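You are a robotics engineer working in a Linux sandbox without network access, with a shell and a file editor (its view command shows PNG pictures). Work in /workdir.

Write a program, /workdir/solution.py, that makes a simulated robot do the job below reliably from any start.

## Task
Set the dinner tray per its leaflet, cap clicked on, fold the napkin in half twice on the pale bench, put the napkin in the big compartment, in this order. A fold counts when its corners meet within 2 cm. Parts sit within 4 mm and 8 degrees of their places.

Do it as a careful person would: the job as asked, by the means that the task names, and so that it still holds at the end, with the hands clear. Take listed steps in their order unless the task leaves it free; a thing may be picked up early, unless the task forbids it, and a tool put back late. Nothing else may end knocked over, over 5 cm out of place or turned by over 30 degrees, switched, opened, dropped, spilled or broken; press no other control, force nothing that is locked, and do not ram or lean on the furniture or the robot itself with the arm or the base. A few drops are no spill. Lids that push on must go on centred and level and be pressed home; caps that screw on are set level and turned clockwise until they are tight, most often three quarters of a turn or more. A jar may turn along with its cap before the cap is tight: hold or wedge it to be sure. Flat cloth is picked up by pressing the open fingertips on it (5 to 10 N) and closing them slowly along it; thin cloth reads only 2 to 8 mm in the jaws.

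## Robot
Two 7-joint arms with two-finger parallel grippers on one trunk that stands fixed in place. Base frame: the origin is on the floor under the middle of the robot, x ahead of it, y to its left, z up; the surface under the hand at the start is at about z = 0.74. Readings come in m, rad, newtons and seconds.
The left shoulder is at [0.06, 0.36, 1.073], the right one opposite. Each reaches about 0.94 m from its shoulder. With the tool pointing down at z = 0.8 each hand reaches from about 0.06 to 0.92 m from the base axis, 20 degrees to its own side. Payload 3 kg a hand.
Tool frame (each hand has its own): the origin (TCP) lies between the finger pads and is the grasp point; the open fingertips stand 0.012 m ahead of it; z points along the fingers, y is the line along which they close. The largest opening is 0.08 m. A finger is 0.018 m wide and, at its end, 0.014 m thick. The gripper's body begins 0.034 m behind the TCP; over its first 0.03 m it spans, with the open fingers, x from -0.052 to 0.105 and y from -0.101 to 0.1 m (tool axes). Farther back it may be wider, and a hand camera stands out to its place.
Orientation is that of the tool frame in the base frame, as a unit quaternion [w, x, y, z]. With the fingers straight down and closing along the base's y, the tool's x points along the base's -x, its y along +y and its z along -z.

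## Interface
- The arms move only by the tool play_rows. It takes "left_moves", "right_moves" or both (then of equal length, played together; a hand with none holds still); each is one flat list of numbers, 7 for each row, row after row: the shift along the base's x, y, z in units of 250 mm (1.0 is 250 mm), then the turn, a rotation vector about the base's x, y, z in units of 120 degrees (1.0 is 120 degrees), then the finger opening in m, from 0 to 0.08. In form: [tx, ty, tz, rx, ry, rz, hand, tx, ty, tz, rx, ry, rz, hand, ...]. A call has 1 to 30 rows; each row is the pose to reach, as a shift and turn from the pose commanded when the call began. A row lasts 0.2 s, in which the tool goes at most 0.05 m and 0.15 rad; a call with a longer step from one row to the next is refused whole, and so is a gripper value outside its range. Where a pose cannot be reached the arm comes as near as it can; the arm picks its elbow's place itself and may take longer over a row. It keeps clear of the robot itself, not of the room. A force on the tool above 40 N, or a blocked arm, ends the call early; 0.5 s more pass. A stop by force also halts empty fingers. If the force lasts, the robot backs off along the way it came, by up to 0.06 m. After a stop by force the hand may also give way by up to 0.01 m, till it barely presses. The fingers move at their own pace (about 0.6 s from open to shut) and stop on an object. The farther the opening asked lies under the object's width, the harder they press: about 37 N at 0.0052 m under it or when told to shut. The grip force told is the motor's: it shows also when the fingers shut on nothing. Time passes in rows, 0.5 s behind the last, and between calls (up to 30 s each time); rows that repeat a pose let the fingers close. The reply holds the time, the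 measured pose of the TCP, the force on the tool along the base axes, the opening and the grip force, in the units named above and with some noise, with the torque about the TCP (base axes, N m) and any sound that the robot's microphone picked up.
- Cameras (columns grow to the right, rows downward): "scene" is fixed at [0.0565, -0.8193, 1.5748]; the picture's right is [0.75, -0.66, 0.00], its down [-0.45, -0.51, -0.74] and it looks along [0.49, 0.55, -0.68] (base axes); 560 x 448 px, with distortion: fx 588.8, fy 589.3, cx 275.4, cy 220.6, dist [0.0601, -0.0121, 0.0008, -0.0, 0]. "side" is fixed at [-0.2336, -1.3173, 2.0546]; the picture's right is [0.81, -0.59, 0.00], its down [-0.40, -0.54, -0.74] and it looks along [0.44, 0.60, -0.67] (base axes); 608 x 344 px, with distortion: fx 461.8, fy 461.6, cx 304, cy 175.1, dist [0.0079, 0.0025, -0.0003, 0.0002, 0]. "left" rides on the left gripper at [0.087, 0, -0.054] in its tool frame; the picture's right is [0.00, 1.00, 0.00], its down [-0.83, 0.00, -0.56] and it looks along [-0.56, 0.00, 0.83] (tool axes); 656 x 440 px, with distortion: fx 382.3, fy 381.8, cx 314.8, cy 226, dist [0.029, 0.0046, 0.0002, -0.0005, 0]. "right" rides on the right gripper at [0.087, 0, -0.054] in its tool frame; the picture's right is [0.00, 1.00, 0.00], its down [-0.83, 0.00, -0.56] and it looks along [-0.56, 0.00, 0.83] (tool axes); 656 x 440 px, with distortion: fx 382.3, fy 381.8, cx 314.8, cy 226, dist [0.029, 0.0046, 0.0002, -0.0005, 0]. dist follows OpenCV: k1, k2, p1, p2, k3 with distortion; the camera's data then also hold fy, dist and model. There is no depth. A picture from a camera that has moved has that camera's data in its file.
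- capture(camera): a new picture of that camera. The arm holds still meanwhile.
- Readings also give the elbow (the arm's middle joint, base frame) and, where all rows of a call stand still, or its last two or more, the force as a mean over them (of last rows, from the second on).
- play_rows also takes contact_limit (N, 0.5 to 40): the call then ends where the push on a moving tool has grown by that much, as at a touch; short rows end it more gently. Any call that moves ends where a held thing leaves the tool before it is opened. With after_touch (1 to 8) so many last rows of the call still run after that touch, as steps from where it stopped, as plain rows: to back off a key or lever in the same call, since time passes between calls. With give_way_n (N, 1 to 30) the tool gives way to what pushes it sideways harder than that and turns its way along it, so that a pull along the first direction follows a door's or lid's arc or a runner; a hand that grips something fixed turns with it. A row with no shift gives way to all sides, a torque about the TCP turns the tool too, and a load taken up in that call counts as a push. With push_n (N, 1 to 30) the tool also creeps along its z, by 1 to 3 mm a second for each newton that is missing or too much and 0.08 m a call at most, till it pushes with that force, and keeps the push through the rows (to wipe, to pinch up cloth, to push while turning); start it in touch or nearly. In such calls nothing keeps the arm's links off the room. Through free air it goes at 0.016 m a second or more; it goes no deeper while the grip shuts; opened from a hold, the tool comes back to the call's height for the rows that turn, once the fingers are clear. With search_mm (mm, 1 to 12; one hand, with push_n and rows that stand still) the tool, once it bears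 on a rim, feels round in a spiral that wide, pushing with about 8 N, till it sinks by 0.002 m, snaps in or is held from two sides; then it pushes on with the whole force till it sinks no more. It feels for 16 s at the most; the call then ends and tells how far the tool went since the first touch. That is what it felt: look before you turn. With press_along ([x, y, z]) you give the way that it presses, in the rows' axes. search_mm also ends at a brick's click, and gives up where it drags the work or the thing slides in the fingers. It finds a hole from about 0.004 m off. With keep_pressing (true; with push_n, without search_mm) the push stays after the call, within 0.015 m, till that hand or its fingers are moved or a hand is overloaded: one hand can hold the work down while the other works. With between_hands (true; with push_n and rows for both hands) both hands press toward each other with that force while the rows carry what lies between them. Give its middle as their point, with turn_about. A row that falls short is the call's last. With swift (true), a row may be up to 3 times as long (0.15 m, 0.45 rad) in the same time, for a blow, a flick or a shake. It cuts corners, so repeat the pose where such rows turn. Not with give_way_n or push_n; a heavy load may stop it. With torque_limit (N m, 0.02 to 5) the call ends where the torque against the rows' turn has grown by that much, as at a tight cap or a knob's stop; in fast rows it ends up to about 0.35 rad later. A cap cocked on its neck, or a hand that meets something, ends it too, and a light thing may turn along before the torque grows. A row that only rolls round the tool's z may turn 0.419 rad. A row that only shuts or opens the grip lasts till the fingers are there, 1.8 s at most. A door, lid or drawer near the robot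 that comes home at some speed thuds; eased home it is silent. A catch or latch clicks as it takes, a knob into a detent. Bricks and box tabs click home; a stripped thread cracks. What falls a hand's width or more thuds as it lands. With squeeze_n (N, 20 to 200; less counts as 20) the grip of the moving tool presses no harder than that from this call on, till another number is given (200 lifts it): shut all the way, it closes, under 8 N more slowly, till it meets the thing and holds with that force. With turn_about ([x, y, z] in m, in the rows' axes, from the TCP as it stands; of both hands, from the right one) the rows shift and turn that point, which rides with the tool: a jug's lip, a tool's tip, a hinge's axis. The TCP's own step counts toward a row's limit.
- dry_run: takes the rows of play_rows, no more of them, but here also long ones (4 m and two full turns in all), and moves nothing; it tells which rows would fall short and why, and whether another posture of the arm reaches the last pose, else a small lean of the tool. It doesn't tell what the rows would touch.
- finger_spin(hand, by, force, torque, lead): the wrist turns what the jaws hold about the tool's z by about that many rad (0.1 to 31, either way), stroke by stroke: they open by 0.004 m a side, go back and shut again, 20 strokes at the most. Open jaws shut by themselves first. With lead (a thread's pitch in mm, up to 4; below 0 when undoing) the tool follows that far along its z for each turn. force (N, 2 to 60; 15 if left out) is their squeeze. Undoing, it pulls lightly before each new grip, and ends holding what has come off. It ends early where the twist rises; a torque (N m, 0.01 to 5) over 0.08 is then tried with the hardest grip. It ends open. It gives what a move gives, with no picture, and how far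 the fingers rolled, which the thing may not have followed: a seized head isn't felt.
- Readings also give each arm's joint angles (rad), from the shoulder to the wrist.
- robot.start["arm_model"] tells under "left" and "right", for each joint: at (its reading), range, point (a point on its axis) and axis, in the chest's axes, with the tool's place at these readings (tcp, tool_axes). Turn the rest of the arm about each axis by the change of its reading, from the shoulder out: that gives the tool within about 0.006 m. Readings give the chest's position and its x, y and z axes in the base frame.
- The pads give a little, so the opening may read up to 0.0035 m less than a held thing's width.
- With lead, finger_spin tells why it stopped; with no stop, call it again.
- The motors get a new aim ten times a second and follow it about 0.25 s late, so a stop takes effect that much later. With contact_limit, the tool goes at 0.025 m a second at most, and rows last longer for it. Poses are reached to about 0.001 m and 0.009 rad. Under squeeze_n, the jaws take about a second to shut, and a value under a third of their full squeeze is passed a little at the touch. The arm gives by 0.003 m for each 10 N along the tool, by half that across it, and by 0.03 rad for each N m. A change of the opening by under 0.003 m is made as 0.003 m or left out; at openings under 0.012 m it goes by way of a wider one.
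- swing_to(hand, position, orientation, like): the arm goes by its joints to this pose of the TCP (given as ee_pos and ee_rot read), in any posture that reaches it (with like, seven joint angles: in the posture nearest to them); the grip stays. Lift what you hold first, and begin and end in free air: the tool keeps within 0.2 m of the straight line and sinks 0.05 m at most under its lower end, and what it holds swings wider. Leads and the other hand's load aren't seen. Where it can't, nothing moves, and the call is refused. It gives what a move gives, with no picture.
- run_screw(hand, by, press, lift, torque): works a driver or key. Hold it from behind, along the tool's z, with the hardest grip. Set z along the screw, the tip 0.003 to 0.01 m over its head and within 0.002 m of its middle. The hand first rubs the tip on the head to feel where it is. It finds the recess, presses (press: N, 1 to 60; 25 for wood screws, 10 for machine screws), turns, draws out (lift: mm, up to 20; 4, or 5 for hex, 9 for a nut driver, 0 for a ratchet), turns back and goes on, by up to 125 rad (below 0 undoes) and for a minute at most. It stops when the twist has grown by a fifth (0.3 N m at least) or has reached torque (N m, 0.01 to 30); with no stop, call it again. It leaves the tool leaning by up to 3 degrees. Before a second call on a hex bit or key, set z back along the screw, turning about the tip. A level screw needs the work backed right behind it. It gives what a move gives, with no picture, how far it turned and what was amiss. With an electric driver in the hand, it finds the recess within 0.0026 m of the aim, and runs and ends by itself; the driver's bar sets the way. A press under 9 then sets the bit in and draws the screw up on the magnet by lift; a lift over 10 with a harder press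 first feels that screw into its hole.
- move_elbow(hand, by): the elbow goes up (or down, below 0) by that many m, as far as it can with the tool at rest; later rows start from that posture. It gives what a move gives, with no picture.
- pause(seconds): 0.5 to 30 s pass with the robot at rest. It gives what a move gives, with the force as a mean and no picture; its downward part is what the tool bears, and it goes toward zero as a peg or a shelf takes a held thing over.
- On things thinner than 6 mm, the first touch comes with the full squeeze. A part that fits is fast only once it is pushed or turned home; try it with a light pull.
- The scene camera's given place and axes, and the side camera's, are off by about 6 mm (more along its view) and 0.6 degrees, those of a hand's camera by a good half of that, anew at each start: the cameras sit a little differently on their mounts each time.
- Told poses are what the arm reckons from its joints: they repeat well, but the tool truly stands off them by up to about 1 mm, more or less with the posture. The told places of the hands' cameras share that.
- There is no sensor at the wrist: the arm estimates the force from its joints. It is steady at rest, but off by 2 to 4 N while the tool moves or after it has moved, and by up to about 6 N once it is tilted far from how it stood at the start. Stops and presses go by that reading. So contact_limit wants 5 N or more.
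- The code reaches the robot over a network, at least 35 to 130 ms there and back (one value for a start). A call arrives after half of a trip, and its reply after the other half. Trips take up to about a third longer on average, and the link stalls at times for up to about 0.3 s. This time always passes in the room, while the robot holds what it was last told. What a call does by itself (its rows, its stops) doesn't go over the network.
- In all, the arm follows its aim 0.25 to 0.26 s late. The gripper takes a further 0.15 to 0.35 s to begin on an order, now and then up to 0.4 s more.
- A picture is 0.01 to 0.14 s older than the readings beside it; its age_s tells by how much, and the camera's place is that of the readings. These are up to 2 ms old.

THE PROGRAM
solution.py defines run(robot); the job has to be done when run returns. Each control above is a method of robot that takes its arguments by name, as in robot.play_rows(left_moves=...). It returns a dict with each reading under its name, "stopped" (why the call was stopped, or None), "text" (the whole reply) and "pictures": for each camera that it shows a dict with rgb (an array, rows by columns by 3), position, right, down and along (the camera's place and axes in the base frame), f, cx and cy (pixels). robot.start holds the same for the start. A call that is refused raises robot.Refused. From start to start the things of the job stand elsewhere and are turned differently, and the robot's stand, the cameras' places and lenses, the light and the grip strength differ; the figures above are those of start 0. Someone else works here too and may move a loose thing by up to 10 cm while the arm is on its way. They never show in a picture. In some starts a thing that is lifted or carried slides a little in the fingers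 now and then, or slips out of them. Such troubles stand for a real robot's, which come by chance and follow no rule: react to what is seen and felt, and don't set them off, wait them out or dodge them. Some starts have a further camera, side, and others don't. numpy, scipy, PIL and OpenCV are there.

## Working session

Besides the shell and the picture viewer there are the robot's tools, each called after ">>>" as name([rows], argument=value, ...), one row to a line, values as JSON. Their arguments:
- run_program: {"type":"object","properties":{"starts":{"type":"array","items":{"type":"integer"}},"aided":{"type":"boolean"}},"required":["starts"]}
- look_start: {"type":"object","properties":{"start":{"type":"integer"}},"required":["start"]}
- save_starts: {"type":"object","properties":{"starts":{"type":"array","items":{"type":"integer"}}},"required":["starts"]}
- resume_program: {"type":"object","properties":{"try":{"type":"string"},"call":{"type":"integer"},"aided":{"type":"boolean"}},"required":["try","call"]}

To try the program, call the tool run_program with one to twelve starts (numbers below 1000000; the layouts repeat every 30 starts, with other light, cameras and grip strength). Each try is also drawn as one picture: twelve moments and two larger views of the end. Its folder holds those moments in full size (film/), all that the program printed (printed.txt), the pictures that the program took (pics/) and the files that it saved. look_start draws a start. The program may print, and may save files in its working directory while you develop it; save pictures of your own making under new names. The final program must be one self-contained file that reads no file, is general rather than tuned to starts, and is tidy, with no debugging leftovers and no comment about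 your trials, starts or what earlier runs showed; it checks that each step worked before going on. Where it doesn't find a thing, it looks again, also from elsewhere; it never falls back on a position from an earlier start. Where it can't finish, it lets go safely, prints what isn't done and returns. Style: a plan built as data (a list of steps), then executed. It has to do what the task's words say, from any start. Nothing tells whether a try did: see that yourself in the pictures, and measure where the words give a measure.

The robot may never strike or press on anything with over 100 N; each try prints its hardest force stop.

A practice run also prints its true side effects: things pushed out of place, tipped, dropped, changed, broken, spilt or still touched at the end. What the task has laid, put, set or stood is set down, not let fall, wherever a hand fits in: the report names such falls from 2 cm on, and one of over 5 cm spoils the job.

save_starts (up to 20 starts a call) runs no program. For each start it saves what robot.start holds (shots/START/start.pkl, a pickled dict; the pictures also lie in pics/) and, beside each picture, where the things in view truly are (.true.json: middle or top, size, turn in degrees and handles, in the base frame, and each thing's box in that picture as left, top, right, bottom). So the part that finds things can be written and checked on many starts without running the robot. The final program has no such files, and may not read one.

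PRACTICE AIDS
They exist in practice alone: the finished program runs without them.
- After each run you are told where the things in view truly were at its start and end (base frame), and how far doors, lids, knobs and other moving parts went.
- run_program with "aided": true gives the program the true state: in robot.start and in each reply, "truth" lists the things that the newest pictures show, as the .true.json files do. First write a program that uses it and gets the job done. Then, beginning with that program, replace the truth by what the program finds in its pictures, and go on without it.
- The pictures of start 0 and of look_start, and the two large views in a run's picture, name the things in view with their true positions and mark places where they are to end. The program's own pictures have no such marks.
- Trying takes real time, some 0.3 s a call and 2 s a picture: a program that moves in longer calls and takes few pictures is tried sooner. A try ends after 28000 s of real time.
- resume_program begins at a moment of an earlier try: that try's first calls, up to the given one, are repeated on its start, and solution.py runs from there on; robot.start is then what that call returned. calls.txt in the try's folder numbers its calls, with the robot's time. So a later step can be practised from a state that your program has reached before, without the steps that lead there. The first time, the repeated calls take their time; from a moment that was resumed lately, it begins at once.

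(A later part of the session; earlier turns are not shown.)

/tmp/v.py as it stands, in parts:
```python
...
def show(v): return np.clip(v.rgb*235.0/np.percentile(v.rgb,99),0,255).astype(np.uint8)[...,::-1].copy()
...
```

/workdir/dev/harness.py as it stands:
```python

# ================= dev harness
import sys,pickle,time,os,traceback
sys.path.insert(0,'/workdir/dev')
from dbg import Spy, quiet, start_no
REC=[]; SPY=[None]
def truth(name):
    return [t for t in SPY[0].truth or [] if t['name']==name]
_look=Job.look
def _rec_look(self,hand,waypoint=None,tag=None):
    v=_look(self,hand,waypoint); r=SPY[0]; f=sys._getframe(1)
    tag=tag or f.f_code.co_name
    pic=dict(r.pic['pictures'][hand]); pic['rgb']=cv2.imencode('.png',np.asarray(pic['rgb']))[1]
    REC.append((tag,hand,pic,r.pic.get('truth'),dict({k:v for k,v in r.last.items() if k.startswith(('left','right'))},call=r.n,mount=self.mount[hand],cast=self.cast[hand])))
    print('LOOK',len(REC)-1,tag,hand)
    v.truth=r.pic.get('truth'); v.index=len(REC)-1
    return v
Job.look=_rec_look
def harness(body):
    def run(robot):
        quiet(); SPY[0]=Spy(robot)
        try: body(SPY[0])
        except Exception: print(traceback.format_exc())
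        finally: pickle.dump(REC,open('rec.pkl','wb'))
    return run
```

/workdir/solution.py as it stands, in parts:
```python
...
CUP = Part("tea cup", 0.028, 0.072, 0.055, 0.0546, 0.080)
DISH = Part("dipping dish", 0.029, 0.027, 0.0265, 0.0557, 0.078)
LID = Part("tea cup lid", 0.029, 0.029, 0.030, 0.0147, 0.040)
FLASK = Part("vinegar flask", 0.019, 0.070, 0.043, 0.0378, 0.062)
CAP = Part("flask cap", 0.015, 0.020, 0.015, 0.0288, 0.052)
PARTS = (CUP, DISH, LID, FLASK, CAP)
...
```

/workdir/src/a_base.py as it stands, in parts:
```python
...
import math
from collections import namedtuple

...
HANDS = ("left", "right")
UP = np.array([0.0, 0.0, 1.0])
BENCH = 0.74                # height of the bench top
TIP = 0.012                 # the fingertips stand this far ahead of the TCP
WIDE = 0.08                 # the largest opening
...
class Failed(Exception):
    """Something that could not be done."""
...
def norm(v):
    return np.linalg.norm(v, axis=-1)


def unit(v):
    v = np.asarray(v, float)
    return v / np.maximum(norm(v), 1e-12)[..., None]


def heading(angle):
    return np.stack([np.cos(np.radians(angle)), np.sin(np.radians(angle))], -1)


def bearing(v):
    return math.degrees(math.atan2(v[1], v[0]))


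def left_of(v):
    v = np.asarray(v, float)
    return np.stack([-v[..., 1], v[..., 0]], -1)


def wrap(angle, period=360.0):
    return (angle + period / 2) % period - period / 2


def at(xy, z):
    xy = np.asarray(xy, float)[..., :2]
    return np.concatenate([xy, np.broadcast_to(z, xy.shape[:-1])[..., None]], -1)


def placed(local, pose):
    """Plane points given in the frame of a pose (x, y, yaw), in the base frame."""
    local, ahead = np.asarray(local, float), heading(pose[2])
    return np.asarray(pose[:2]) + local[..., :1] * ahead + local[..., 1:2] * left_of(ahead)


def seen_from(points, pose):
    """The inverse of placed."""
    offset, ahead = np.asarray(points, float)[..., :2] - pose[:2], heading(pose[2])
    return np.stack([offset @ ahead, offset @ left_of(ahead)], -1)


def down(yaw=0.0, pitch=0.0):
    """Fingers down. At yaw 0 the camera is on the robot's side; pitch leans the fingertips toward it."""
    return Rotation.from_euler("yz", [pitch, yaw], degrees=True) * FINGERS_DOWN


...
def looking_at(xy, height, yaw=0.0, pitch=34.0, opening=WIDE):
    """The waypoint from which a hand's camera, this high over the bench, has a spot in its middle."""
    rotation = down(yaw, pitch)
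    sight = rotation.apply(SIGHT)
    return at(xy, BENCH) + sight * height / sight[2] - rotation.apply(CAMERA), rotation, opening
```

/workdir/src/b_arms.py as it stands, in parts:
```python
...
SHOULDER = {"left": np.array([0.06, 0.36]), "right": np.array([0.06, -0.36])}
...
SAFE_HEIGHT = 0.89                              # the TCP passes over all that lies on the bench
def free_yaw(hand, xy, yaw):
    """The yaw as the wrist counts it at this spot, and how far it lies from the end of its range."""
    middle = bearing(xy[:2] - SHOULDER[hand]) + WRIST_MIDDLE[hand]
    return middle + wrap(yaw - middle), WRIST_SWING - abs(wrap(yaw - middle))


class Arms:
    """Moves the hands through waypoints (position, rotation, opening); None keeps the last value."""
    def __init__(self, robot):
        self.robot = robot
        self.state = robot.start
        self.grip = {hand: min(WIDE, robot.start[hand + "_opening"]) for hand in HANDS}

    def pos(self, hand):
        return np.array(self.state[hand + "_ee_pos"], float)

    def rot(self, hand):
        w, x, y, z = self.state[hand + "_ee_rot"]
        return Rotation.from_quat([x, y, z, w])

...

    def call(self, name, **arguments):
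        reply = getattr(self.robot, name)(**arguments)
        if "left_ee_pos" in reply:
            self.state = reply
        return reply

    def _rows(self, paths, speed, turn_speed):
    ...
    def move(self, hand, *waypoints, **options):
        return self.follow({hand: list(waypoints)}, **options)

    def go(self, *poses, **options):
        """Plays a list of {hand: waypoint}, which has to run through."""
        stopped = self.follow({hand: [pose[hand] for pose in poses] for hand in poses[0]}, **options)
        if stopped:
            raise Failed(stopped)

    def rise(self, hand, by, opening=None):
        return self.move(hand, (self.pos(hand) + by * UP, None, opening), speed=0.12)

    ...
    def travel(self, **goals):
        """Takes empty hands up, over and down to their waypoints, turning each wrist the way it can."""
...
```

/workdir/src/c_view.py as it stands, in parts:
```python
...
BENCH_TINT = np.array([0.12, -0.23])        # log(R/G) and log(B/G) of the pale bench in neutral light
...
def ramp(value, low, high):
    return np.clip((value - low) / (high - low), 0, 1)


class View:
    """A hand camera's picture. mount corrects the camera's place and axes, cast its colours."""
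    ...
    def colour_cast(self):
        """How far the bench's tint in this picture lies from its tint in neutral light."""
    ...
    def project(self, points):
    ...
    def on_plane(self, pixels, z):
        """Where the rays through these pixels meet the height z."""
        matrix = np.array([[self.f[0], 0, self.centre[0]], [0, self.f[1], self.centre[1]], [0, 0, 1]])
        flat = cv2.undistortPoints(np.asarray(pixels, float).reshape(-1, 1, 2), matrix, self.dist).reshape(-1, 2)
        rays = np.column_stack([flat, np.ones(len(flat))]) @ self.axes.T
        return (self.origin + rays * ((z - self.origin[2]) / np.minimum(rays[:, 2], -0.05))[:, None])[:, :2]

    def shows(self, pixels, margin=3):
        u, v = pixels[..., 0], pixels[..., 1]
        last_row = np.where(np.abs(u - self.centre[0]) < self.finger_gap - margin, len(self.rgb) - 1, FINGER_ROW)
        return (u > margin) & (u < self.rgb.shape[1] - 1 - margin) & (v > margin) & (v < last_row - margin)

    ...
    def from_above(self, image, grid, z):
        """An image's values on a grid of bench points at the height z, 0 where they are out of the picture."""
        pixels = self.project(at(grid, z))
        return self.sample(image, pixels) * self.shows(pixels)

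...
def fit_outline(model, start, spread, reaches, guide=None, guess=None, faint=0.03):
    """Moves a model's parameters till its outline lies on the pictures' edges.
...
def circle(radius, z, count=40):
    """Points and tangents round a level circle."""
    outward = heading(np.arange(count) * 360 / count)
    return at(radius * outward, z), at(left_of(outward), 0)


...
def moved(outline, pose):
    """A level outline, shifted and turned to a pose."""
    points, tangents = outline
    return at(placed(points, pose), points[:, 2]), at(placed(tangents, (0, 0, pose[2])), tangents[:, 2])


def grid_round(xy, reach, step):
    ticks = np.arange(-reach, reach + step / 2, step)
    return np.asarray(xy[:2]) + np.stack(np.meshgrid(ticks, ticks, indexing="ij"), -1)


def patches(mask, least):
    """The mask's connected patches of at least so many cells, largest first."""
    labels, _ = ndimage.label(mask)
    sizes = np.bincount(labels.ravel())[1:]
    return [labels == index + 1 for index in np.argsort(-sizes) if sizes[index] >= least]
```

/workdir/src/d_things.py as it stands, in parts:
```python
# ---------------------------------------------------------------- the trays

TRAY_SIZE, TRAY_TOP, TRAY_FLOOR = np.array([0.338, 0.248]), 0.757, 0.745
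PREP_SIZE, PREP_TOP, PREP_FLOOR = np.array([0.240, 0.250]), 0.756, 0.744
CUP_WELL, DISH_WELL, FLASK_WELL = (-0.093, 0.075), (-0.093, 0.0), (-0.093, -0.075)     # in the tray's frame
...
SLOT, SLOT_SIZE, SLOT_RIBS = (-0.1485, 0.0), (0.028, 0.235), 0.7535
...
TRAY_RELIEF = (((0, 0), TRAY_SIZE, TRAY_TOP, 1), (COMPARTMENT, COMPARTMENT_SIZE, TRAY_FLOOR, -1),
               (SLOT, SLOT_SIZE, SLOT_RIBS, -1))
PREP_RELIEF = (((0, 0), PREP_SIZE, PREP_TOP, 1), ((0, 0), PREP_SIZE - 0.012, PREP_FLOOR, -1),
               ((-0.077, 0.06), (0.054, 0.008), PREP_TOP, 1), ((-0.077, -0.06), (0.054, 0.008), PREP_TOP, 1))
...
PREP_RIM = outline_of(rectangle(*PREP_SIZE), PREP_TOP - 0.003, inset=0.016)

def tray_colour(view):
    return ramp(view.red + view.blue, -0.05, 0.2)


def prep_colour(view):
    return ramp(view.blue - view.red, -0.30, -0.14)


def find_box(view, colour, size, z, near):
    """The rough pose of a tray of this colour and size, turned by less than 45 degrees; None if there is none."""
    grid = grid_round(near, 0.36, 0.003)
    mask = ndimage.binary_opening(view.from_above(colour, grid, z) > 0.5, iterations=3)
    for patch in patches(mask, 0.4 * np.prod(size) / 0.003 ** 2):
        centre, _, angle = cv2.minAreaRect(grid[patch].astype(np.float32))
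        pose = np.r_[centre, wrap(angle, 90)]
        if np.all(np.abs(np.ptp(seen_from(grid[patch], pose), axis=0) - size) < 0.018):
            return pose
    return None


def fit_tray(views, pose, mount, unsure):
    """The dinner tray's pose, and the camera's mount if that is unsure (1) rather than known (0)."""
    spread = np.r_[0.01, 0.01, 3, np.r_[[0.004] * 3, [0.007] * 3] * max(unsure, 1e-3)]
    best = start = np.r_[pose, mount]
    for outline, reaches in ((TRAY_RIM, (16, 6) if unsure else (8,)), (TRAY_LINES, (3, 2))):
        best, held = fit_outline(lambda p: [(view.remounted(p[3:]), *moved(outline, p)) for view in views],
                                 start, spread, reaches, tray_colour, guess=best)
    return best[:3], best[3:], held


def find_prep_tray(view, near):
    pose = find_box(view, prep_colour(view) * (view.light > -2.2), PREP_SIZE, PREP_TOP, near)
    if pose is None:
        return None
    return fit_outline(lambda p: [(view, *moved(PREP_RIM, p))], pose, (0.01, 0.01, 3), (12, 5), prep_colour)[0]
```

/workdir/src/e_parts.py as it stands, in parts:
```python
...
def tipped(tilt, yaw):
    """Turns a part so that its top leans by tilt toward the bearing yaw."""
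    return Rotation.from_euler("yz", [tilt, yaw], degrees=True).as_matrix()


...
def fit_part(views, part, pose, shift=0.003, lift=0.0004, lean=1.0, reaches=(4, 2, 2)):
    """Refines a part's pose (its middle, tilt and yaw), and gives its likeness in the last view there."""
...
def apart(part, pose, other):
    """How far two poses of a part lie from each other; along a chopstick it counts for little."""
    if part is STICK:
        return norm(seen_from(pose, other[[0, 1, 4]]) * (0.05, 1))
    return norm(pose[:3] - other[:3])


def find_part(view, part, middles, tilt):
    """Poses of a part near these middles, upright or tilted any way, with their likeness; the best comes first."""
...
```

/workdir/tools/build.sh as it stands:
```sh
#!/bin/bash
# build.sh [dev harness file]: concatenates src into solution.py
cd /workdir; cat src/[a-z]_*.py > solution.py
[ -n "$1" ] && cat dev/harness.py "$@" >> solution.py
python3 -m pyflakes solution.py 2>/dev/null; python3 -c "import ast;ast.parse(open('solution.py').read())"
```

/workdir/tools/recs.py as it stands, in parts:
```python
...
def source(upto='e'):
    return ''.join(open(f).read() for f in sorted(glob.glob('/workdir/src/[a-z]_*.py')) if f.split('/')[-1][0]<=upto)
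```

```bash
cd /workdir; python3 - <<'E'
s=open('src/d_things.py').read()
s=s.replace('''# ---------------------------------------------------------------- the trays
''','''# ---------------------------------------------------------------- the bench, the leaflet and the trays

LEAFLET_WIDTH, LEAFLET_HEIGHT, LEAFLET_RISE = 0.42, 0.265, 1.96     # it leans back: rise per m behind its foot''')
s=s.replace('''def tray_colour(view):''','''def bench_colour(view):
    return ramp(-norm(np.dstack([view.red, view.blue]) - BENCH_TINT), -0.11, -0.06) * ramp(view.light, -0.9, -0.6)


def tray_colour(view):''')
a=s.index('def find_box(')
s=s[:a]+'''def find_bench_edge(view, y):
    """The x of the bench's front edge near this y; None if it isn't in the picture."""
    xs = np.arange(0.15, 0.5, 0.001)
    grid = np.stack(np.meshgrid(xs, y + np.linspace(-0.06, 0.06, 25), indexing="ij"), -1)
    shown = view.shows(view.project(at(grid, BENCH))).all(1)
    pale = view.from_above(ramp(view.light, -1.2, -0.3), grid, BENCH).mean(1)
    step = (pale[8:] - pale[:-8]) * shown[8:] * shown[:-8]
    return xs[np.argmax(ndimage.uniform_filter1d(step, 7)) + 4] if step.max() > 0.35 else None


def find_leaflet(view):
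    """The left end of the leaflet's foot and the way it faces, as a pose; None if it isn't in the picture."""
    offsets = np.stack(np.meshgrid(np.arange(-0.1, 0.2, 0.002), np.arange(-0.2, 0.4, 0.004), indexing="ij"), -1)
    pale, red, best = bench_colour(view), ramp(view.red, 0.3, 0.5), (15, None)
    for yaw in range(-24, 25):
        grid = placed(offsets, (0.7, -0.25, yaw))
        bare = view.from_above(pale, grid, BENCH)
        covered = view.from_above(1 - pale, grid, BENCH)
        white = view.from_above((1 - pale) * (1 - red), grid, BENCH)
        step = bare[:-12] * bare[6:-6] * white[9:-3] * covered[12:]
        row = np.argmax(step.sum(1))
        if step[row].sum() > best[0]:
            run = patches(ndimage.binary_closing(step[row] > 0.25, np.ones(9)), 1)[0]
            best = step[row].sum(), np.r_[grid[row + 7][run][-1], yaw]
    return best[1]


def find_box(view, colour, size, z, near):
    """The rough pose of the largest patch of this colour that may be a tray, and whether it has its full size."""
    grid = grid_round(near, 0.36, 0.003)
    mask = ndimage.binary_opening(view.from_above(colour, grid, z) > 0.5, iterations=3)
    for patch in patches(mask, 0.25 * np.prod(size) / 0.003 ** 2):
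        centre, _, angle = cv2.minAreaRect(grid[patch].astype(np.float32))
        pose = np.r_[centre, wrap(angle, 90)]
        excess = np.ptp(seen_from(grid[patch], pose), axis=0) - size
        if np.all(excess < 0.03):
            return pose, np.all(excess > -0.016)
    return None, False


'''+s[s.index('def fit_tray('):s.index('def find_prep_tray(')]+'''def fit_prep_tray(view, pose):
    return fit_outline(lambda p: [(view, *moved(PREP_RIM, p))], pose, (0.01, 0.01, 3), (12, 5), prep_colour)[0]


'''
s=s.replace("return ramp(view.blue - view.red, -0.30, -0.14)","return ramp(view.blue - view.red, -0.30, -0.14) * (view.light > -2.2)")
open('src/d_things.py','w').write(s)
s=open('src/b_arms.py').read()
s=s.replace('''        self.state = robot.start
''','''        self.state = robot.start
        self.snaps = 0          # how often the microphone has heard something click home
''')
s=s.replace('''            self.state = reply
        return reply''','''            self.state = reply
        self.snaps += "snap" in reply["text"].partition("heard")[2]
        return reply''')
s=s.replace('''    def call(self, name''','''    def holds(self, hand):
        return self.opening(hand) > self.grip[hand] + 0.001 and self.state[hand + "_grasp_force"] > 1

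    def call(self, name''')
open('src/b_arms.py','w').write(s)
E
cat > src/f_job.py <<'E'
# ---------------------------------------------------------------- what is known of the scene

class Job:
    def __init__(self, robot):
        self.arms = Arms(robot)
        self.mount = {hand: np.zeros(6) for hand in HANDS}
        self.cast = {}
        self.done = set()       # the results that have been checked and still hold
        self.edge = None        # x of the bench's front edge
        self.leaflet = self.tray = self.prep = None         # poses (x, y, yaw)
        self.loose = {part: [] for part in PARTS}           # poses (middle, tilt, yaw) of parts yet to be set
        self.offsets = {}       # for each filled seat, how far its part stands off it
        self.lost_at = None     # where the right hand was when a step last failed

    def look(self, hand, waypoint=None):
        if waypoint is not None:
            self.arms.travel(**{hand: waypoint})
        picture = self.arms.call("capture", camera=hand)["pictures"][hand]
        if hand not in self.cast:
            self.cast[hand] = View(picture).colour_cast()
        return View(picture, self.mount[hand], self.cast[hand], self.arms.opening(hand))

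    def seat_pose(self, seat):
        """The pose of the part that sits, or is to sit, in a seat."""
        xy = placed(np.add(seat.spot, self.offsets.get(seat, self.offsets.get(seat.under, 0))), self.tray)
        if seat.part is STICK:
            return np.r_[xy, seat.foot + STICK.radius, 90, self.tray[2] + 90]
        return np.r_[xy, seat.foot + seat.part.height / 2, 0, 0]

    def floor(self, xy, margin=0.0):
        """The height of the bench and the trays at these points, with all that is raised widened by a margin."""
        z = np.full(xy.shape[:-1], BENCH)
        for pose, relief in ((self.prep, PREP_RELIEF), (self.tray, TRAY_RELIEF)):
            local = seen_from(xy, pose)
            for middle, size, height, raised in relief:
                z[np.all(np.abs(local - middle) < np.divide(size, 2) + raised * margin, -1)] = height
        return z

    def heights(self, xy, margin, without=None):
        """The same with the leaflet and the parts, but for the one at the pose given."""
        behind, aside = np.moveaxis(seen_from(xy, self.leaflet), -1, 0)
        facing = np.abs(aside + LEAFLET_WIDTH / 2) < LEAFLET_WIDTH / 2 + margin
        z = np.maximum(self.floor(xy, margin), BENCH + facing * np.minimum((behind + margin) * LEAFLET_RISE, LEAFLET_HEIGHT))
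        things = [(part, pose) for part, poses in self.loose.items() for pose in poses if pose is not without]
        for part, pose in things + [(seat.part, self.seat_pose(seat)) for seat in self.offsets]:
            upright, lying = np.abs(heading(pose[3]))
            along, across = np.abs(np.moveaxis(seen_from(xy, pose[[0, 1, 4]]), -1, 0))
            near = np.hypot(np.maximum(along - lying * part.height / 2, 0), across) < part.radius + margin
            z = np.maximum(z, near * (pose[2] + upright * part.height / 2 + lying * part.radius))
        return z

    def lowest(self, xy, yaw, underside, margin, without=None):
        """The lowest TCP height at which an upright hand, with these points as its underside, touches nothing."""
        return np.max(self.heights(placed(underside, (xy[0], xy[1], yaw)), margin, without) - underside[:, 2])


def hand_underside(opening):
    """Points of the fingers, knuckles, body and camera of an upright hand at yaw 0, from its TCP."""
    boxes = ((-0.010, 0.010, opening / 2 + 0.015, -TIP), (-0.014, 0.014, opening / 2 + 0.024, 0.012),
             (-0.032, 0.032, 0.101, 0.034), (-0.107, 0.0, 0.024, 0.034))
    faces = [np.meshgrid(np.linspace(near, far, math.ceil((far - near) / 0.007) + 1),
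                         np.linspace(-half, half, math.ceil(half / 0.0035) + 1), z) for near, far, half, z in boxes]
    return np.concatenate([np.stack(face, -1).reshape(-1, 3) for face in faces])


def let_go(job):
    """Sets down whatever the hands hold, and takes them up."""
    arms = job.arms
    job.lost_at = arms.pos("right")[:2]
    for hand in HANDS:
        if arms.holds(hand):
            arms.move(hand, (at(arms.pos(hand), BENCH + TIP + 0.004),), speed=0.025, contact_limit=6)
            arms.move(hand, (None, None, min(WIDE, arms.opening(hand) + 0.012)))
    for hand in HANDS:
        if arms.pos(hand)[2] < SAFE_HEIGHT - 0.01:
            outward = unit(arms.pos(hand)[:2] - SHOULDER[hand])
            arms.rise(hand, 0.04)
            arms.move(hand, (at(arms.pos(hand)[:2] + 0.01 * outward, SAFE_HEIGHT),))


# ---------------------------------------------------------------- the first look round

AHEAD_OF_RIGHT = ((0.56, -0.50), (0.60, -0.25), (0.60, -0.68), (0.52, 0.0))
PARKED = {"left": (np.array([0.45, 0.45, 1.08]), down(0), WIDE), "right": (np.array([0.45, -0.55, 1.05]), down(0), WIDE)}


def look_down_on(job, xy, height=0.30, pitch=15.0, turn=0.0):
    """A picture of a spot by the right hand's camera, from as near as that hand gets."""
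    away = np.asarray(xy[:2]) - SHOULDER["right"]
    spot = SHOULDER["right"] + unit(away) * np.clip(norm(away), 0.38, 0.66)
    return job.look("right", looking_at(spot, height, np.clip(bearing(away) - 15, 0, 30) + turn, pitch))


def search_tray(job, spots, colour, size, height, pitch):
    """Looks at spot after spot till a tray shows whole; gives its rough pose and the picture."""
    for spot in spots:
        for _ in range(2):
            view = look_down_on(job, spot, height, pitch)
            pose, whole = find_box(view, colour(view), size, TRAY_TOP, spot)
            if whole:
                return pose, view
            if pose is None:
                break
            spot = pose[:2] + np.clip(2 * (pose[:2] - spot), -0.04, 0.04)
    raise Failed("a tray is nowhere to be seen")


def find_dinner_tray(job):
    rough, view = search_tray(job, AHEAD_OF_RIGHT, tray_colour, TRAY_SIZE, 0.45, 34)
    job.tray = fit_tray([view], rough, job.mount["right"], 0)[0]
    return view


def survey(job):
    """Finds the trays, the bench's edge and the leaflet, and how the right camera sits on its mount."""
    job.arms.travel(left=PARKED["left"])
    views = [find_dinner_tray(job)]
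    for yaw, z in ((-60, 0.94), (30, 0.94), (120, 0.94), (120, 0.86), (30, 0.86), (-60, 0.86)):
        job.arms.go({"right": (at(placed((-0.03, 0), job.tray), z), down(yaw))})
        views.append(job.look("right"))
    tray, mount, traced = fit_tray(views, job.tray, np.zeros(6), 1)
    if traced < 0.55:
        raise Failed("the dinner tray did not keep still")
    job.tray, job.mount["right"] = tray, mount
    job.leaflet = job.edge = None
    for y in (-0.2, -0.3, -0.1):
        if job.leaflet is None:
            job.leaflet = find_leaflet(job.look("right", looking_at((0.72, y), 0.40, 0, 8)))
        if job.edge is None:
            job.edge = find_bench_edge(job.look("right", looking_at((0.44, y), 0.30, 0, 34)), y)
    if job.leaflet is None or job.edge is None:
        raise Failed("the leaflet or the bench's edge is not to be seen")
    rough, view = search_tray(job, ((0.47, 0.08), (0.50, -0.12), (0.58, 0.1)), prep_colour, PREP_SIZE, 0.36, 15)
    job.prep = fit_prep_tray(view, rough)
    note_parts(job, view)
    job.done.add(SURVEYED)


E
cat > src/g_tray.py <<'E'
# ---------------------------------------------------------------- setting the tray

# spot: in the tray's frame; foot: height of the part's underside; yaw: of the hand that sets it;
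# drop: how far over the seat a chopstick is let go, since the fingers don't fit into the slot
Seat = namedtuple("Seat", "part spot foot yaw under drop", defaults=(None, 0.0))
CUP_SEAT = Seat(CUP, CUP_WELL, TRAY_FLOOR, 90)
DISH_SEAT = Seat(DISH, DISH_WELL, TRAY_FLOOR, 90)
LID_SEAT = Seat(LID, CUP_WELL, 0.811, 0, CUP_SEAT)
FLASK_SEAT = Seat(FLASK, FLASK_WELL, TRAY_FLOOR, 90)
CAP_SEAT = Seat(CAP, FLASK_WELL, 0.806, 90, FLASK_SEAT)
INNER_STICK_SEAT = Seat(STICK, (-0.143, 0.0), SLOT_RIBS, 90, None, 0.003)
OUTER_STICK_SEAT = Seat(STICK, (-0.154, 0.0), SLOT_RIBS, 90, None, 0.0065)
SURVEYED, CLICKED = "surveyed", "clicked"


def lies(pose):
    return pose[3] > 50


def stick_rest(job, pose):
    """The height of a chopstick's middle where it lies on the bench and the trays."""
    along = np.linspace(-STICK.height / 2, STICK.height / 2, 71)
    floor = job.floor(pose[:2] + np.outer(along, heading(pose[4])))
    return np.min(np.max(floor - np.outer(np.linspace(-0.15, 0.15, 61), along), 1)) + STICK.radius


def parts_in(job, view, part, tilt):
    """The well fitting poses of a part in a picture, other than in seats that are filled."""
    spot = view.on_plane(view.centre, BENCH)[0]
    grid = grid_round(spot, 0.18, 0.002 if part is STICK else 0.003 if tilt else 0.0025).reshape(-1, 2)
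    grid = grid[grid[:, 0] > job.edge]
    if part is STICK:
        middles = at(grid, PREP_TOP + STICK.radius)
    elif tilt > 45:
        middles = at(grid, job.floor(grid, 0.008) + part.radius)
    else:
        middles = at(grid, job.floor(grid, part.radius - 0.01) + part.height / 2)
        for seat in (step.result for step in PLAN if isinstance(step.result, Seat) and step.result.part is part):
            pose = job.seat_pose(seat)
            middles = np.r_[middles, at(grid_round(pose, 0.012, 0.002).reshape(-1, 2), pose[2] + tilt * 2e-4)]
    taken = [job.seat_pose(seat) for seat in job.offsets if seat.part is part]
    fits = []
    for pose, score in find_part(view, part, middles, tilt):
        if score > 0.55 and all(apart(part, pose, other) > 0.006 for other in taken):
            fits.append((pose, score))
            taken.append(pose)
    return fits[:(2 if part is STICK else 1) - sum(seat.part is part for seat in job.offsets)]


def note_parts(job, view, wanted=None):
    """Notes where the loose parts are in a picture. The one wanted is also looked for leaning or lying."""
    for part in PARTS:
        if part is not STICK and any(seat.part is part for seat in job.offsets):
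            continue
        fits = parts_in(job, view, part, 90 if part is STICK else 0)
        for tilt in (18, 90) if part is wanted and part is not STICK else ():
            if not fits or fits[0][1] < 0.65:
                fits = sorted(fits + parts_in(job, view, part, tilt), key=lambda fit: -fit[1])[:1]
        if fits or part is wanted:
            job.loose[part] = [pose for pose, _ in fits]


def locate(job, part):
    """Looks for a part where it was last seen or held, then all over the bench. Gives its pose and the picture."""
    known = [pose[:2] for pose in job.loose[part][:1]] + ([] if job.lost_at is None else [job.lost_at])
    round_about = [job.prep[:2], (job.prep[:2] + job.tray[:2]) / 2, placed((-0.04, 0.04), job.tray),
                   placed((0.05, -0.1), job.tray), placed((0.03, -0.14), job.prep), placed((0.0, 0.12), job.prep)]
    for turn in (0, 60):
        for spot in known + round_about:
            view = look_down_on(job, spot, turn=turn)
            note_parts(job, view, part)
            if job.loose[part]:
                return max(job.loose[part], key=lambda pose: pose[0]), view
    raise Failed(f"the {part.name} is nowhere to be seen")


def close_look(job, part, pose, yaw):
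    """A picture from just over a part; a chopstick lies across it, so that both its ends show."""
    if part is STICK:
        return job.look("right", looking_at(pose, 0.22, wrap(pose[4] - 120, 180) + 30, 30))
    over = job.lowest(pose, yaw, hand_underside(WIDE), 0.012) + 0.012
    return job.look("right", (at(pose, max(over, pose[2] + part.height / 2 + 0.04)), down(yaw), WIDE))


def measure(job, part, pose, views):
    """A part's exact pose, from the picture in which it was found and a close one."""
    if part is STICK:
        pose = fit_part(views[1:], part, pose, lean=2.0, reaches=(8, 4, 2))[0]
        level = stick_rest(job, pose)
        pose[:3] = at(views[1].on_plane(views[1].project(pose[:3]), level)[0], level)
        pose, score = fit_part(views[1:], part, pose, lean=2.0)
    else:
        level = pose[2]
        pose, score = fit_part(views, part, pose, 0.004, 0.005, 8.0, (8, 4, 2, 2))
        if pose[3] < 6 and abs(pose[2] - level) < 0.004:
            pose, score = fit_part(views[1:], part, np.r_[pose[:2], level, 0, 0])
    if score < 0.4:
        raise Failed(f"the {part.name} is no longer where it was seen")
    return pose


def grasp_point(part, pose):
    axis = tipped(*pose[3:])[:, 2]
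    if part is STICK:
        return pose[:3] + (part.grip - part.radius) * UP
    if lies(pose):
        return pose[:3] + (min(part.grip, 0.6 * part.height) - part.height / 2) * axis + 0.003 * UP
    return pose[:3] + (part.grip - part.height / 2) * axis


def grasp_yaw(job, part, pose, liked):
    """The yaw nearest to the one liked that leaves the hand room round a part."""
    grasp, underside = grasp_point(part, pose), hand_underside(opening_for(part, pose))
    yaws = sorted(range(-60, 165, 5), key=lambda yaw: abs(yaw - liked))
    if lies(pose):
        yaws = [pose[4]] if part is STICK else [pose[4] + 180, pose[4]]
    yaws = [yaw for yaw, spare in (free_yaw("right", grasp, yaw) for yaw in yaws) if spare > 10 or part is STICK]
    for margin in (0.012, 0.008, 0.005, 0.002) if not lies(pose) else (0.002,):
        for yaw in yaws:
            if job.lowest(grasp, yaw, underside, margin, pose) < grasp[2]:
                return yaw
    return min(yaws, key=lambda yaw: job.lowest(grasp, yaw, underside, 0.002, pose))


def opening_for(part, pose):
    return min(WIDE, 2 * part.radius + 0.02) if lies(pose) and part is not STICK else part.opening


def take(job, part, pose, view, liked):
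    """Grips a part from above. Gives its pose, and how much higher than is usual the hand holds it."""
    arms = job.arms
    views = [view, close_look(job, part, pose, grasp_yaw(job, part, pose, liked))]
    job.loose[part] = [other for other in job.loose[part] if other is not pose]
    pose = measure(job, part, pose, views)
    job.loose[part].insert(0, pose)
    grasp, yaw, opening = grasp_point(part, pose), grasp_yaw(job, part, pose, liked), opening_for(part, pose)
    lean = np.zeros(3) if lies(pose) else at(left_of(heading(pose[4])), 0) * min(pose[3], 25)
    rotation = Rotation.from_rotvec(lean, degrees=True) * down(yaw)
    start = grasp - rotation.apply([0, 0, max(0.025, part.height - part.grip + 0.022) if not lies(pose) else 0.045])
    arms.go({"right": (at(start, max(start[2], arms.pos("right")[2])), rotation, opening)}, {"right": (start,)})
    least = job.lowest(grasp, yaw, hand_underside(opening), 0.0, pose) + 0.001 if lies(pose) else 0
    for sink in (0.0, 0.007, 0.014) if part is STICK else (0.0,):
        goal = at(grasp, max(grasp[2] - sink, least))
        arms.move("right", (goal, None, opening), speed=0.025, contact_limit=6)
        short = arms.pos("right")[2] - goal[2]
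        if short > (0.012 if lies(pose) and part is not STICK else 0.004):
            raise Failed(f"the fingers met something beside the {part.name}")
        arms.move("right", *[(None, None, max(0.0, part.width - 0.006))] * 2, squeeze_n=40)
        if arms.holds("right") and abs(arms.opening("right") - part.width) < 0.0035:
            job.loose[part].pop(0)
            return pose, max(0.0, arms.pos("right")[2] - grasp[2] + sink) * lies(pose)
        arms.move("right", (None, None, opening))
    raise Failed(f"the fingers missed the {part.name}")


def carry(job, part, pose, over, xy, yaw):
    """Takes the part in the hand, whose underside is so far below the TCP, low over all things to a spot."""
    arms = job.arms
    start, yaws = arms.pos("right"), (arms.yaw("right"), yaw)
    load = np.concatenate([circle(radius * part.radius, -over, 24)[0] for radius in (0.5, 1.0)])
    if lies(pose):
        load = np.concatenate([load + (x, 0, 0) for x in np.linspace(-0.55, 0.55, 31) * part.height])
    underside, ways = np.concatenate([hand_underside(part.width), load[::3 if lies(pose) else 1]]), []
    lanes = xy[0] + np.array([0.0, 0.03] if part is STICK else [0.07, 0.10, 0.13])
    for bends in [[]] + [[(lane, start[1]), (lane, xy[1])] for lane in lanes]:
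        corners = np.array([start[:2], *bends, xy[:2]])
        way = np.r_[0, np.cumsum(norm(np.diff(corners, axis=0)) + 1e-6)]
        along = np.linspace(0, way[-1], math.ceil(way[-1] / 0.02) + 1)
        track = np.stack([np.interp(along, way, column) for column in corners.T], 1)
        turns = np.interp(along, way[-1] * np.array([0.3, 0.65]), yaws)
        heights = np.array([job.lowest(spot, turn, underside, 0.012) + 0.010 for spot, turn in zip(track, turns)])
        heights[0] = max(heights[0], start[2] + 0.008)
        heights = np.max(ndimage.maximum_filter1d(heights, 3) - 0.6 * np.abs(along[:, None] - along), 1)
        ways.append((np.sum((heights - over - BENCH + 0.01) ** 2) * along[1],
                     [{"right": (at(spot, z), down(turn))} for spot, z, turn in zip(track, heights, turns)]))
    path = min(ways, key=lambda way: way[0])[1]
    width = arms.opening("right")
    arms.go({"right": (start + 0.008 * UP,)}, path[0], speed=0.06)
    arms.go(*path[1:], speed=0.125)
    if not arms.holds("right") or abs(arms.opening("right") - width) > 0.0025:
        raise Failed(f"the {part.name} has slipped")


def set_down(arms, height):
    """Lowers the right hand till what it holds stands, which should be at about this height of the TCP."""
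    here = arms.pos("right")
    if here[2] > height + 0.02:
        arms.go({"right": (at(here, height + 0.015),)}, speed=0.08)
    arms.move("right", (at(here, height - 0.005),), speed=0.025, contact_limit=6)
    return arms.pos("right")[2] - height


def stand_up(job, part, pose):
    """Stands the lying part in the hand on the free bench; held from its foot's side, it is only turned round."""
    arms = job.arms
    from_top = abs(wrap(arms.yaw("right") - pose[4])) > 90
    spot, grip = placed((-0.03, 0.2), job.tray), min(part.grip, 0.6 * part.height)
    carry(job, part, pose, part.radius + 0.003, spot, 90 if from_top else 0)
    if from_top:
        pitch = max(p for p in range(45, 81) if grip + (0.034, -0.035) @ heading(p) > 0.008 or p == 45)
        arms.go({"right": (at(spot, BENCH + grip + 0.02), down(90, -pitch))}, speed=0.06, turn_speed=0.5)
        set_down(arms, BENCH + np.array([part.radius, grip]) @ heading(pitch))
    else:
        set_down(arms, BENCH + part.radius + 0.003)
    arms.move("right", *[(None, None, opening_for(part, pose))] * 3)
    back = arms.pos("right") - arms.rot("right").apply([0, 0, 0.045]) + 0.015 * UP
    arms.go({"right": (back,)}, {"right": (at(back, SAFE_HEIGHT + 0.03), down(arms.yaw("right")))}, speed=0.1)
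    job.lost_at = spot


def press_home(job):
    """Presses the cap in the hand on till it is heard to click."""
    for options in ({"push_n": 25}, {"push_n": 30, "search_mm": 4}):
        if not job.arms.snaps:
            job.arms.move("right", *[(None,)] * 8, **options)


def fill_seat(job, seat):
    arms, part = job.arms, seat.part
    for _ in range(3):
        pose, raised = take(job, part, *locate(job, part), seat.yaw)
        if part is STICK or not lies(pose):
            break
        stand_up(job, part, pose)
    else:
        raise Failed(f"the {part.name} does not stay upright")
    goal = job.seat_pose(seat)
    carry(job, part, pose, part.grip + raised, goal, seat.yaw + job.tray[2])
    height = seat.foot + part.grip + raised + seat.drop
    arms.snaps = 0
    if set_down(arms, height + 0.005 * (part is STICK)) < 0.012 and part is CAP:
        press_home(job)
    arms.move("right", (None, None, 0.0125 if part is STICK else arms.opening("right") + 0.014))
    arms.rise("right", 0.06)
    job.lost_at = goal[:2]


def seen_in_seat(job, seat, view):
    """How far a part stands off its seat, in the tray's frame; None if the picture doesn't show it there."""
    pose, score = fit_part([view], seat.part, job.seat_pose(seat), 0.002, 0.0004, 1.0)
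    offset = seen_from(pose, job.tray) - seat.spot
    return offset if score > 0.4 and norm(offset) < 0.0045 else None


def check_seat(job, seat):
    """Looks whether a seat has been filled, and whether all earlier ones still are."""
    view = job.look("right", looking_at(placed((-0.11, 0), job.tray), 0.25, 0, 30))
    tray, _, traced = fit_tray([view], job.tray, job.mount["right"], 0)
    if traced > 0.5:
        job.tray = tray
    else:
        find_dinner_tray(job)
        return check_seat(job, seat)
    shown = {other: seen_in_seat(job, other, view) for other in (*job.offsets, seat)}
    if seat is CAP_SEAT and not job.arms.snaps:
        shown[seat] = None
    covered = [other.under for other, offset in shown.items() if offset is not None]
    job.offsets = {other: job.offsets.get(other, offset) for other, offset in shown.items()
                   if offset is not None or other in covered}
    job.done = (job.done - set(shown)) | set(job.offsets)
    if seat in job.offsets:
        job.lost_at = None


E
cat > src/z_plan.py <<'E'
# ---------------------------------------------------------------- the plan

# A step acts, and its check then notes in job.done whether the result is there; it may also strike earlier ones.
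Step = namedtuple("Step", "what result act check tries")
PLAN = [
    Step("look round", SURVEYED, lambda job, _: survey(job), None, 3),
    Step("stand the tea cup in its well", CUP_SEAT, fill_seat, check_seat, 6),
    Step("stand the dipping dish in its well", DISH_SEAT, fill_seat, check_seat, 6),
    Step("put the lid on the cup", LID_SEAT, fill_seat, check_seat, 6),
    Step("stand the vinegar flask in its well", FLASK_SEAT, fill_seat, check_seat, 6),
    Step("click the cap on the flask", CAP_SEAT, fill_seat, check_seat, 6),
    Step("lay the first chopstick in the slot", INNER_STICK_SEAT, fill_seat, check_seat, 6),
    Step("lay the second chopstick in the slot", OUTER_STICK_SEAT, fill_seat, check_seat, 6),
]


def attempt(job, action, step):
    """Runs a step's act or check; if that fails, the hands let go."""
    try:
        action(job, step.result)
    except (Failed, job.arms.robot.Refused) as trouble:
        print(f"{step.what}: {trouble}")
        let_go(job)


def run(robot):
    job, tried = Job(robot), Counter()
    while open_steps := [step for step in PLAN if step.result not in job.done]:
        step = open_steps[0]
        if tried[step.what] == step.tries:
            print("Not done:", "; ".join(step.what for step in open_steps))
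            return
        tried[step.what] += 1
        attempt(job, step.act, step)
        if step.check:
            attempt(job, step.check, step)
    print("The job is done.")
E
sed -i 's/from collections import namedtuple/from collections import Counter, namedtuple/' src/a_base.py
cat > dev/t2.py <<'E'
def note_truth(tag,part,pose,score=None):
    ts=[t for t in SPY[0].truth or [] if part.name in t['name'] and (part is not CUP or 'lid' not in t['name'])]
    if not ts: print('T',tag,part.name,pose,score); return
    t=min(ts,key=lambda t:norm(pose[:3]-t['centre'])); print('T',tag,part.name,'err',((pose[:3]-t['centre'])*1000).round(1),'tilt',round(pose[3],1),t['tilt'],'yaw',round(pose[4]),score and round(score,2))
def spy(name,after):
    f=globals()[name]
    def g(*a,**k):
        r=f(*a,**k); after(r,*a,**k); return r
    globals()[name]=g
spy('fit_part',lambda r,views,part,pose,*a,**k: sys._getframe(2).f_code.co_name in('measure','seen_in_seat') and note_truth(sys._getframe(2).f_code.co_name,part,r[0],r[1]))
spy('parts_in',lambda r,job,view,part,tilt: print('T found',part.name,tilt,[round(s,2) for _,s in r]) if tilt and part is not STICK or not r or r[-1][1]<.65 else 0)
spy('survey',lambda r,job: print('T survey',job.tray,job.prep,job.leaflet,job.edge,job.mount['right']))
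_attempt=attempt
def attempt(job,action,step):
    print('STEP',step.what,action.__name__); _attempt(job,action,step)
    if action is step.check: print('T offsets',{s.part.name:(o*1000).round(1).tolist() for s,o in job.offsets.items()},job.tray)
run=harness(run)
E
tools/build.sh dev/t2.py; python3 -c "
import sys; sys.path.insert(0,'.'); import solution"
```

```text
(no output)
```

```bash
cd /workdir; cat > /tmp/lf.py <<'E'
import sys,pickle,time; sys.path.insert(0,'/workdir/tools'); import recs
exec(recs.source())
M=pickle.load(open('/workdir/dev/mounts.pkl','rb'))
np.set_printoptions(precision=3,suppress=True,linewidth=200)
for run in M:
    r=recs.load(run); x=r[7]; v=View(x[2],M[run],x[4]['cast'],.08)
    t=[t for t in x[3] if 'leaflet' in t['name']]
    tt=np.r_[placed((-.0965,.21),np.r_[t[0]['centre'][:2],wrap(t[0]['yaw']+90,180)]),wrap(t[0]['yaw']+90,180)] if t else None
    y=[x for x in r if x[0]=='sticks'][0]
    print(run,find_leaflet(v),tt,find_bench_edge(View(y[2],M[run],x[4]['cast'],.08),0.05))
E
python3 /tmp/lf.py
```

```text
070_start5 [  0.823  -0.055 -15.   ] None 0.29600000000000015
071_start10 [ 0.803 -0.119 -8.   ] None 0.29700000000000015
071_start12 [0.65  0.085 1.   ] [0.648 0.079 1.   ] 0.29700000000000015
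071_start23 [  0.827   0.008 -13.   ] None 0.29500000000000015
071_start41 [ 0.727 -0.065 11.   ] None 0.29800000000000015
071_start47 [ 0.691  0.047 -4.   ] None 0.29700000000000015
071_start56 [ 0.734 -0.342  0.   ] None 0.29600000000000015
071_start6 [0.722 0.047 2.   ] None 0.29600000000000015
071_start63 [ 0.752 -0.046 -5.   ] None 0.29800000000000015
071_start9 [ 0.757 -0.043  6.   ] None 0.29700000000000015
071_start20 [  0.863  -0.097 -18.   ] None 0.3480000000000002
```

>>> run_program(starts=[9], aided=true)

```text
start 9: the program ran to its end; ended at 297 s after 140 calls; force stops 0; side effects: none; picture: runs/072_start9/film.png
truly, at the start (base frame, m): tea cup middle [0.429, 0.186, 0.78], turned -89.0 degrees; dipping dish middle [0.43, 0.104, 0.757], turned -89.0 degrees; vinegar flask middle [0.431, 0.028, 0.779], turned -89.0 degrees; tea cup lid middle [0.507, 0.147, 0.758], turned -89.0 degrees; walnut chopstick middle [0.341, 0.105, 0.759], turned -89.0 degrees; walnut chopstick middle [0.375, 0.105, 0.759], turned -89.0 degrees; flask cap middle [0.508, 0.057, 0.754], turned -89.0 degrees; napkin middle [0.672, 0.265, 0.757], its own corners [[0.613, 0.327, 0.741], [0.594, 0.187, 0.741], [0.751, 0.199, 0.741], [0.734, 0.344, 0.741]], 25% lying open; pale bench top [0.696, -0.25, 0.74], turned -90.0 degrees; big compartment top [0.576, -0.525, 0.745], turned -90.0 degrees; dinner tray leaflet middle [0.87, -0.243, 0.873], turned -84.0 degrees; bamboo peg middle [0.597, 0.525, 0.791], turned -90.0 degrees; bamboo peg middle [0.553, 0.525, 0.791], turned -90.0 degrees; dinner tray middle [0.521, -0.525, 0.748], turned -90.0 degrees; bamboo peg middle [0.509, 0.525, 0.791], turned -90.0 degrees; chopstick cup middle [0.686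, 0.548, 0.79], turned -90.0 degrees
truly, at the end (base frame, m): tea cup middle [0.431, -0.45, 0.781], turned -89.0 degrees; dipping dish middle [0.431, -0.531, 0.765], turned -48.0 degrees; vinegar flask middle [0.431, -0.6, 0.78], turned -89.0 degrees; tea cup lid middle [0.431, -0.45, 0.825], turned -89.0 degrees; walnut chopstick middle [0.371, -0.526, 0.757], turned -90.0 degrees; walnut chopstick middle [0.38, -0.526, 0.757], turned -90.0 degrees; flask cap middle [0.431, -0.6, 0.816], turned -24.0 degrees; napkin middle [0.672, 0.265, 0.757], its own corners [[0.613, 0.327, 0.741], [0.594, 0.187, 0.741], [0.751, 0.199, 0.741], [0.734, 0.344, 0.741]], 25% lying open; pale bench top [0.696, -0.25, 0.74], turned -90.0 degrees; big compartment top [0.578, -0.525, 0.745], turned -90.0 degrees; dinner tray middle [0.523, -0.525, 0.748], turned -90.0 degrees; bamboo peg middle [0.465, 0.525, 0.791], turned -90.0 degrees; bamboo peg middle [0.509, 0.525, 0.791], turned -90.0 degrees; bamboo peg middle [0.465, 0.57, 0.791], turned -90.0 degrees; bamboo peg middle [0.553, 0.525, 0.791], turned -90.0 degrees; bamboo peg middle [0.509, 0.57, 0.791], turned -90.0 degrees
```

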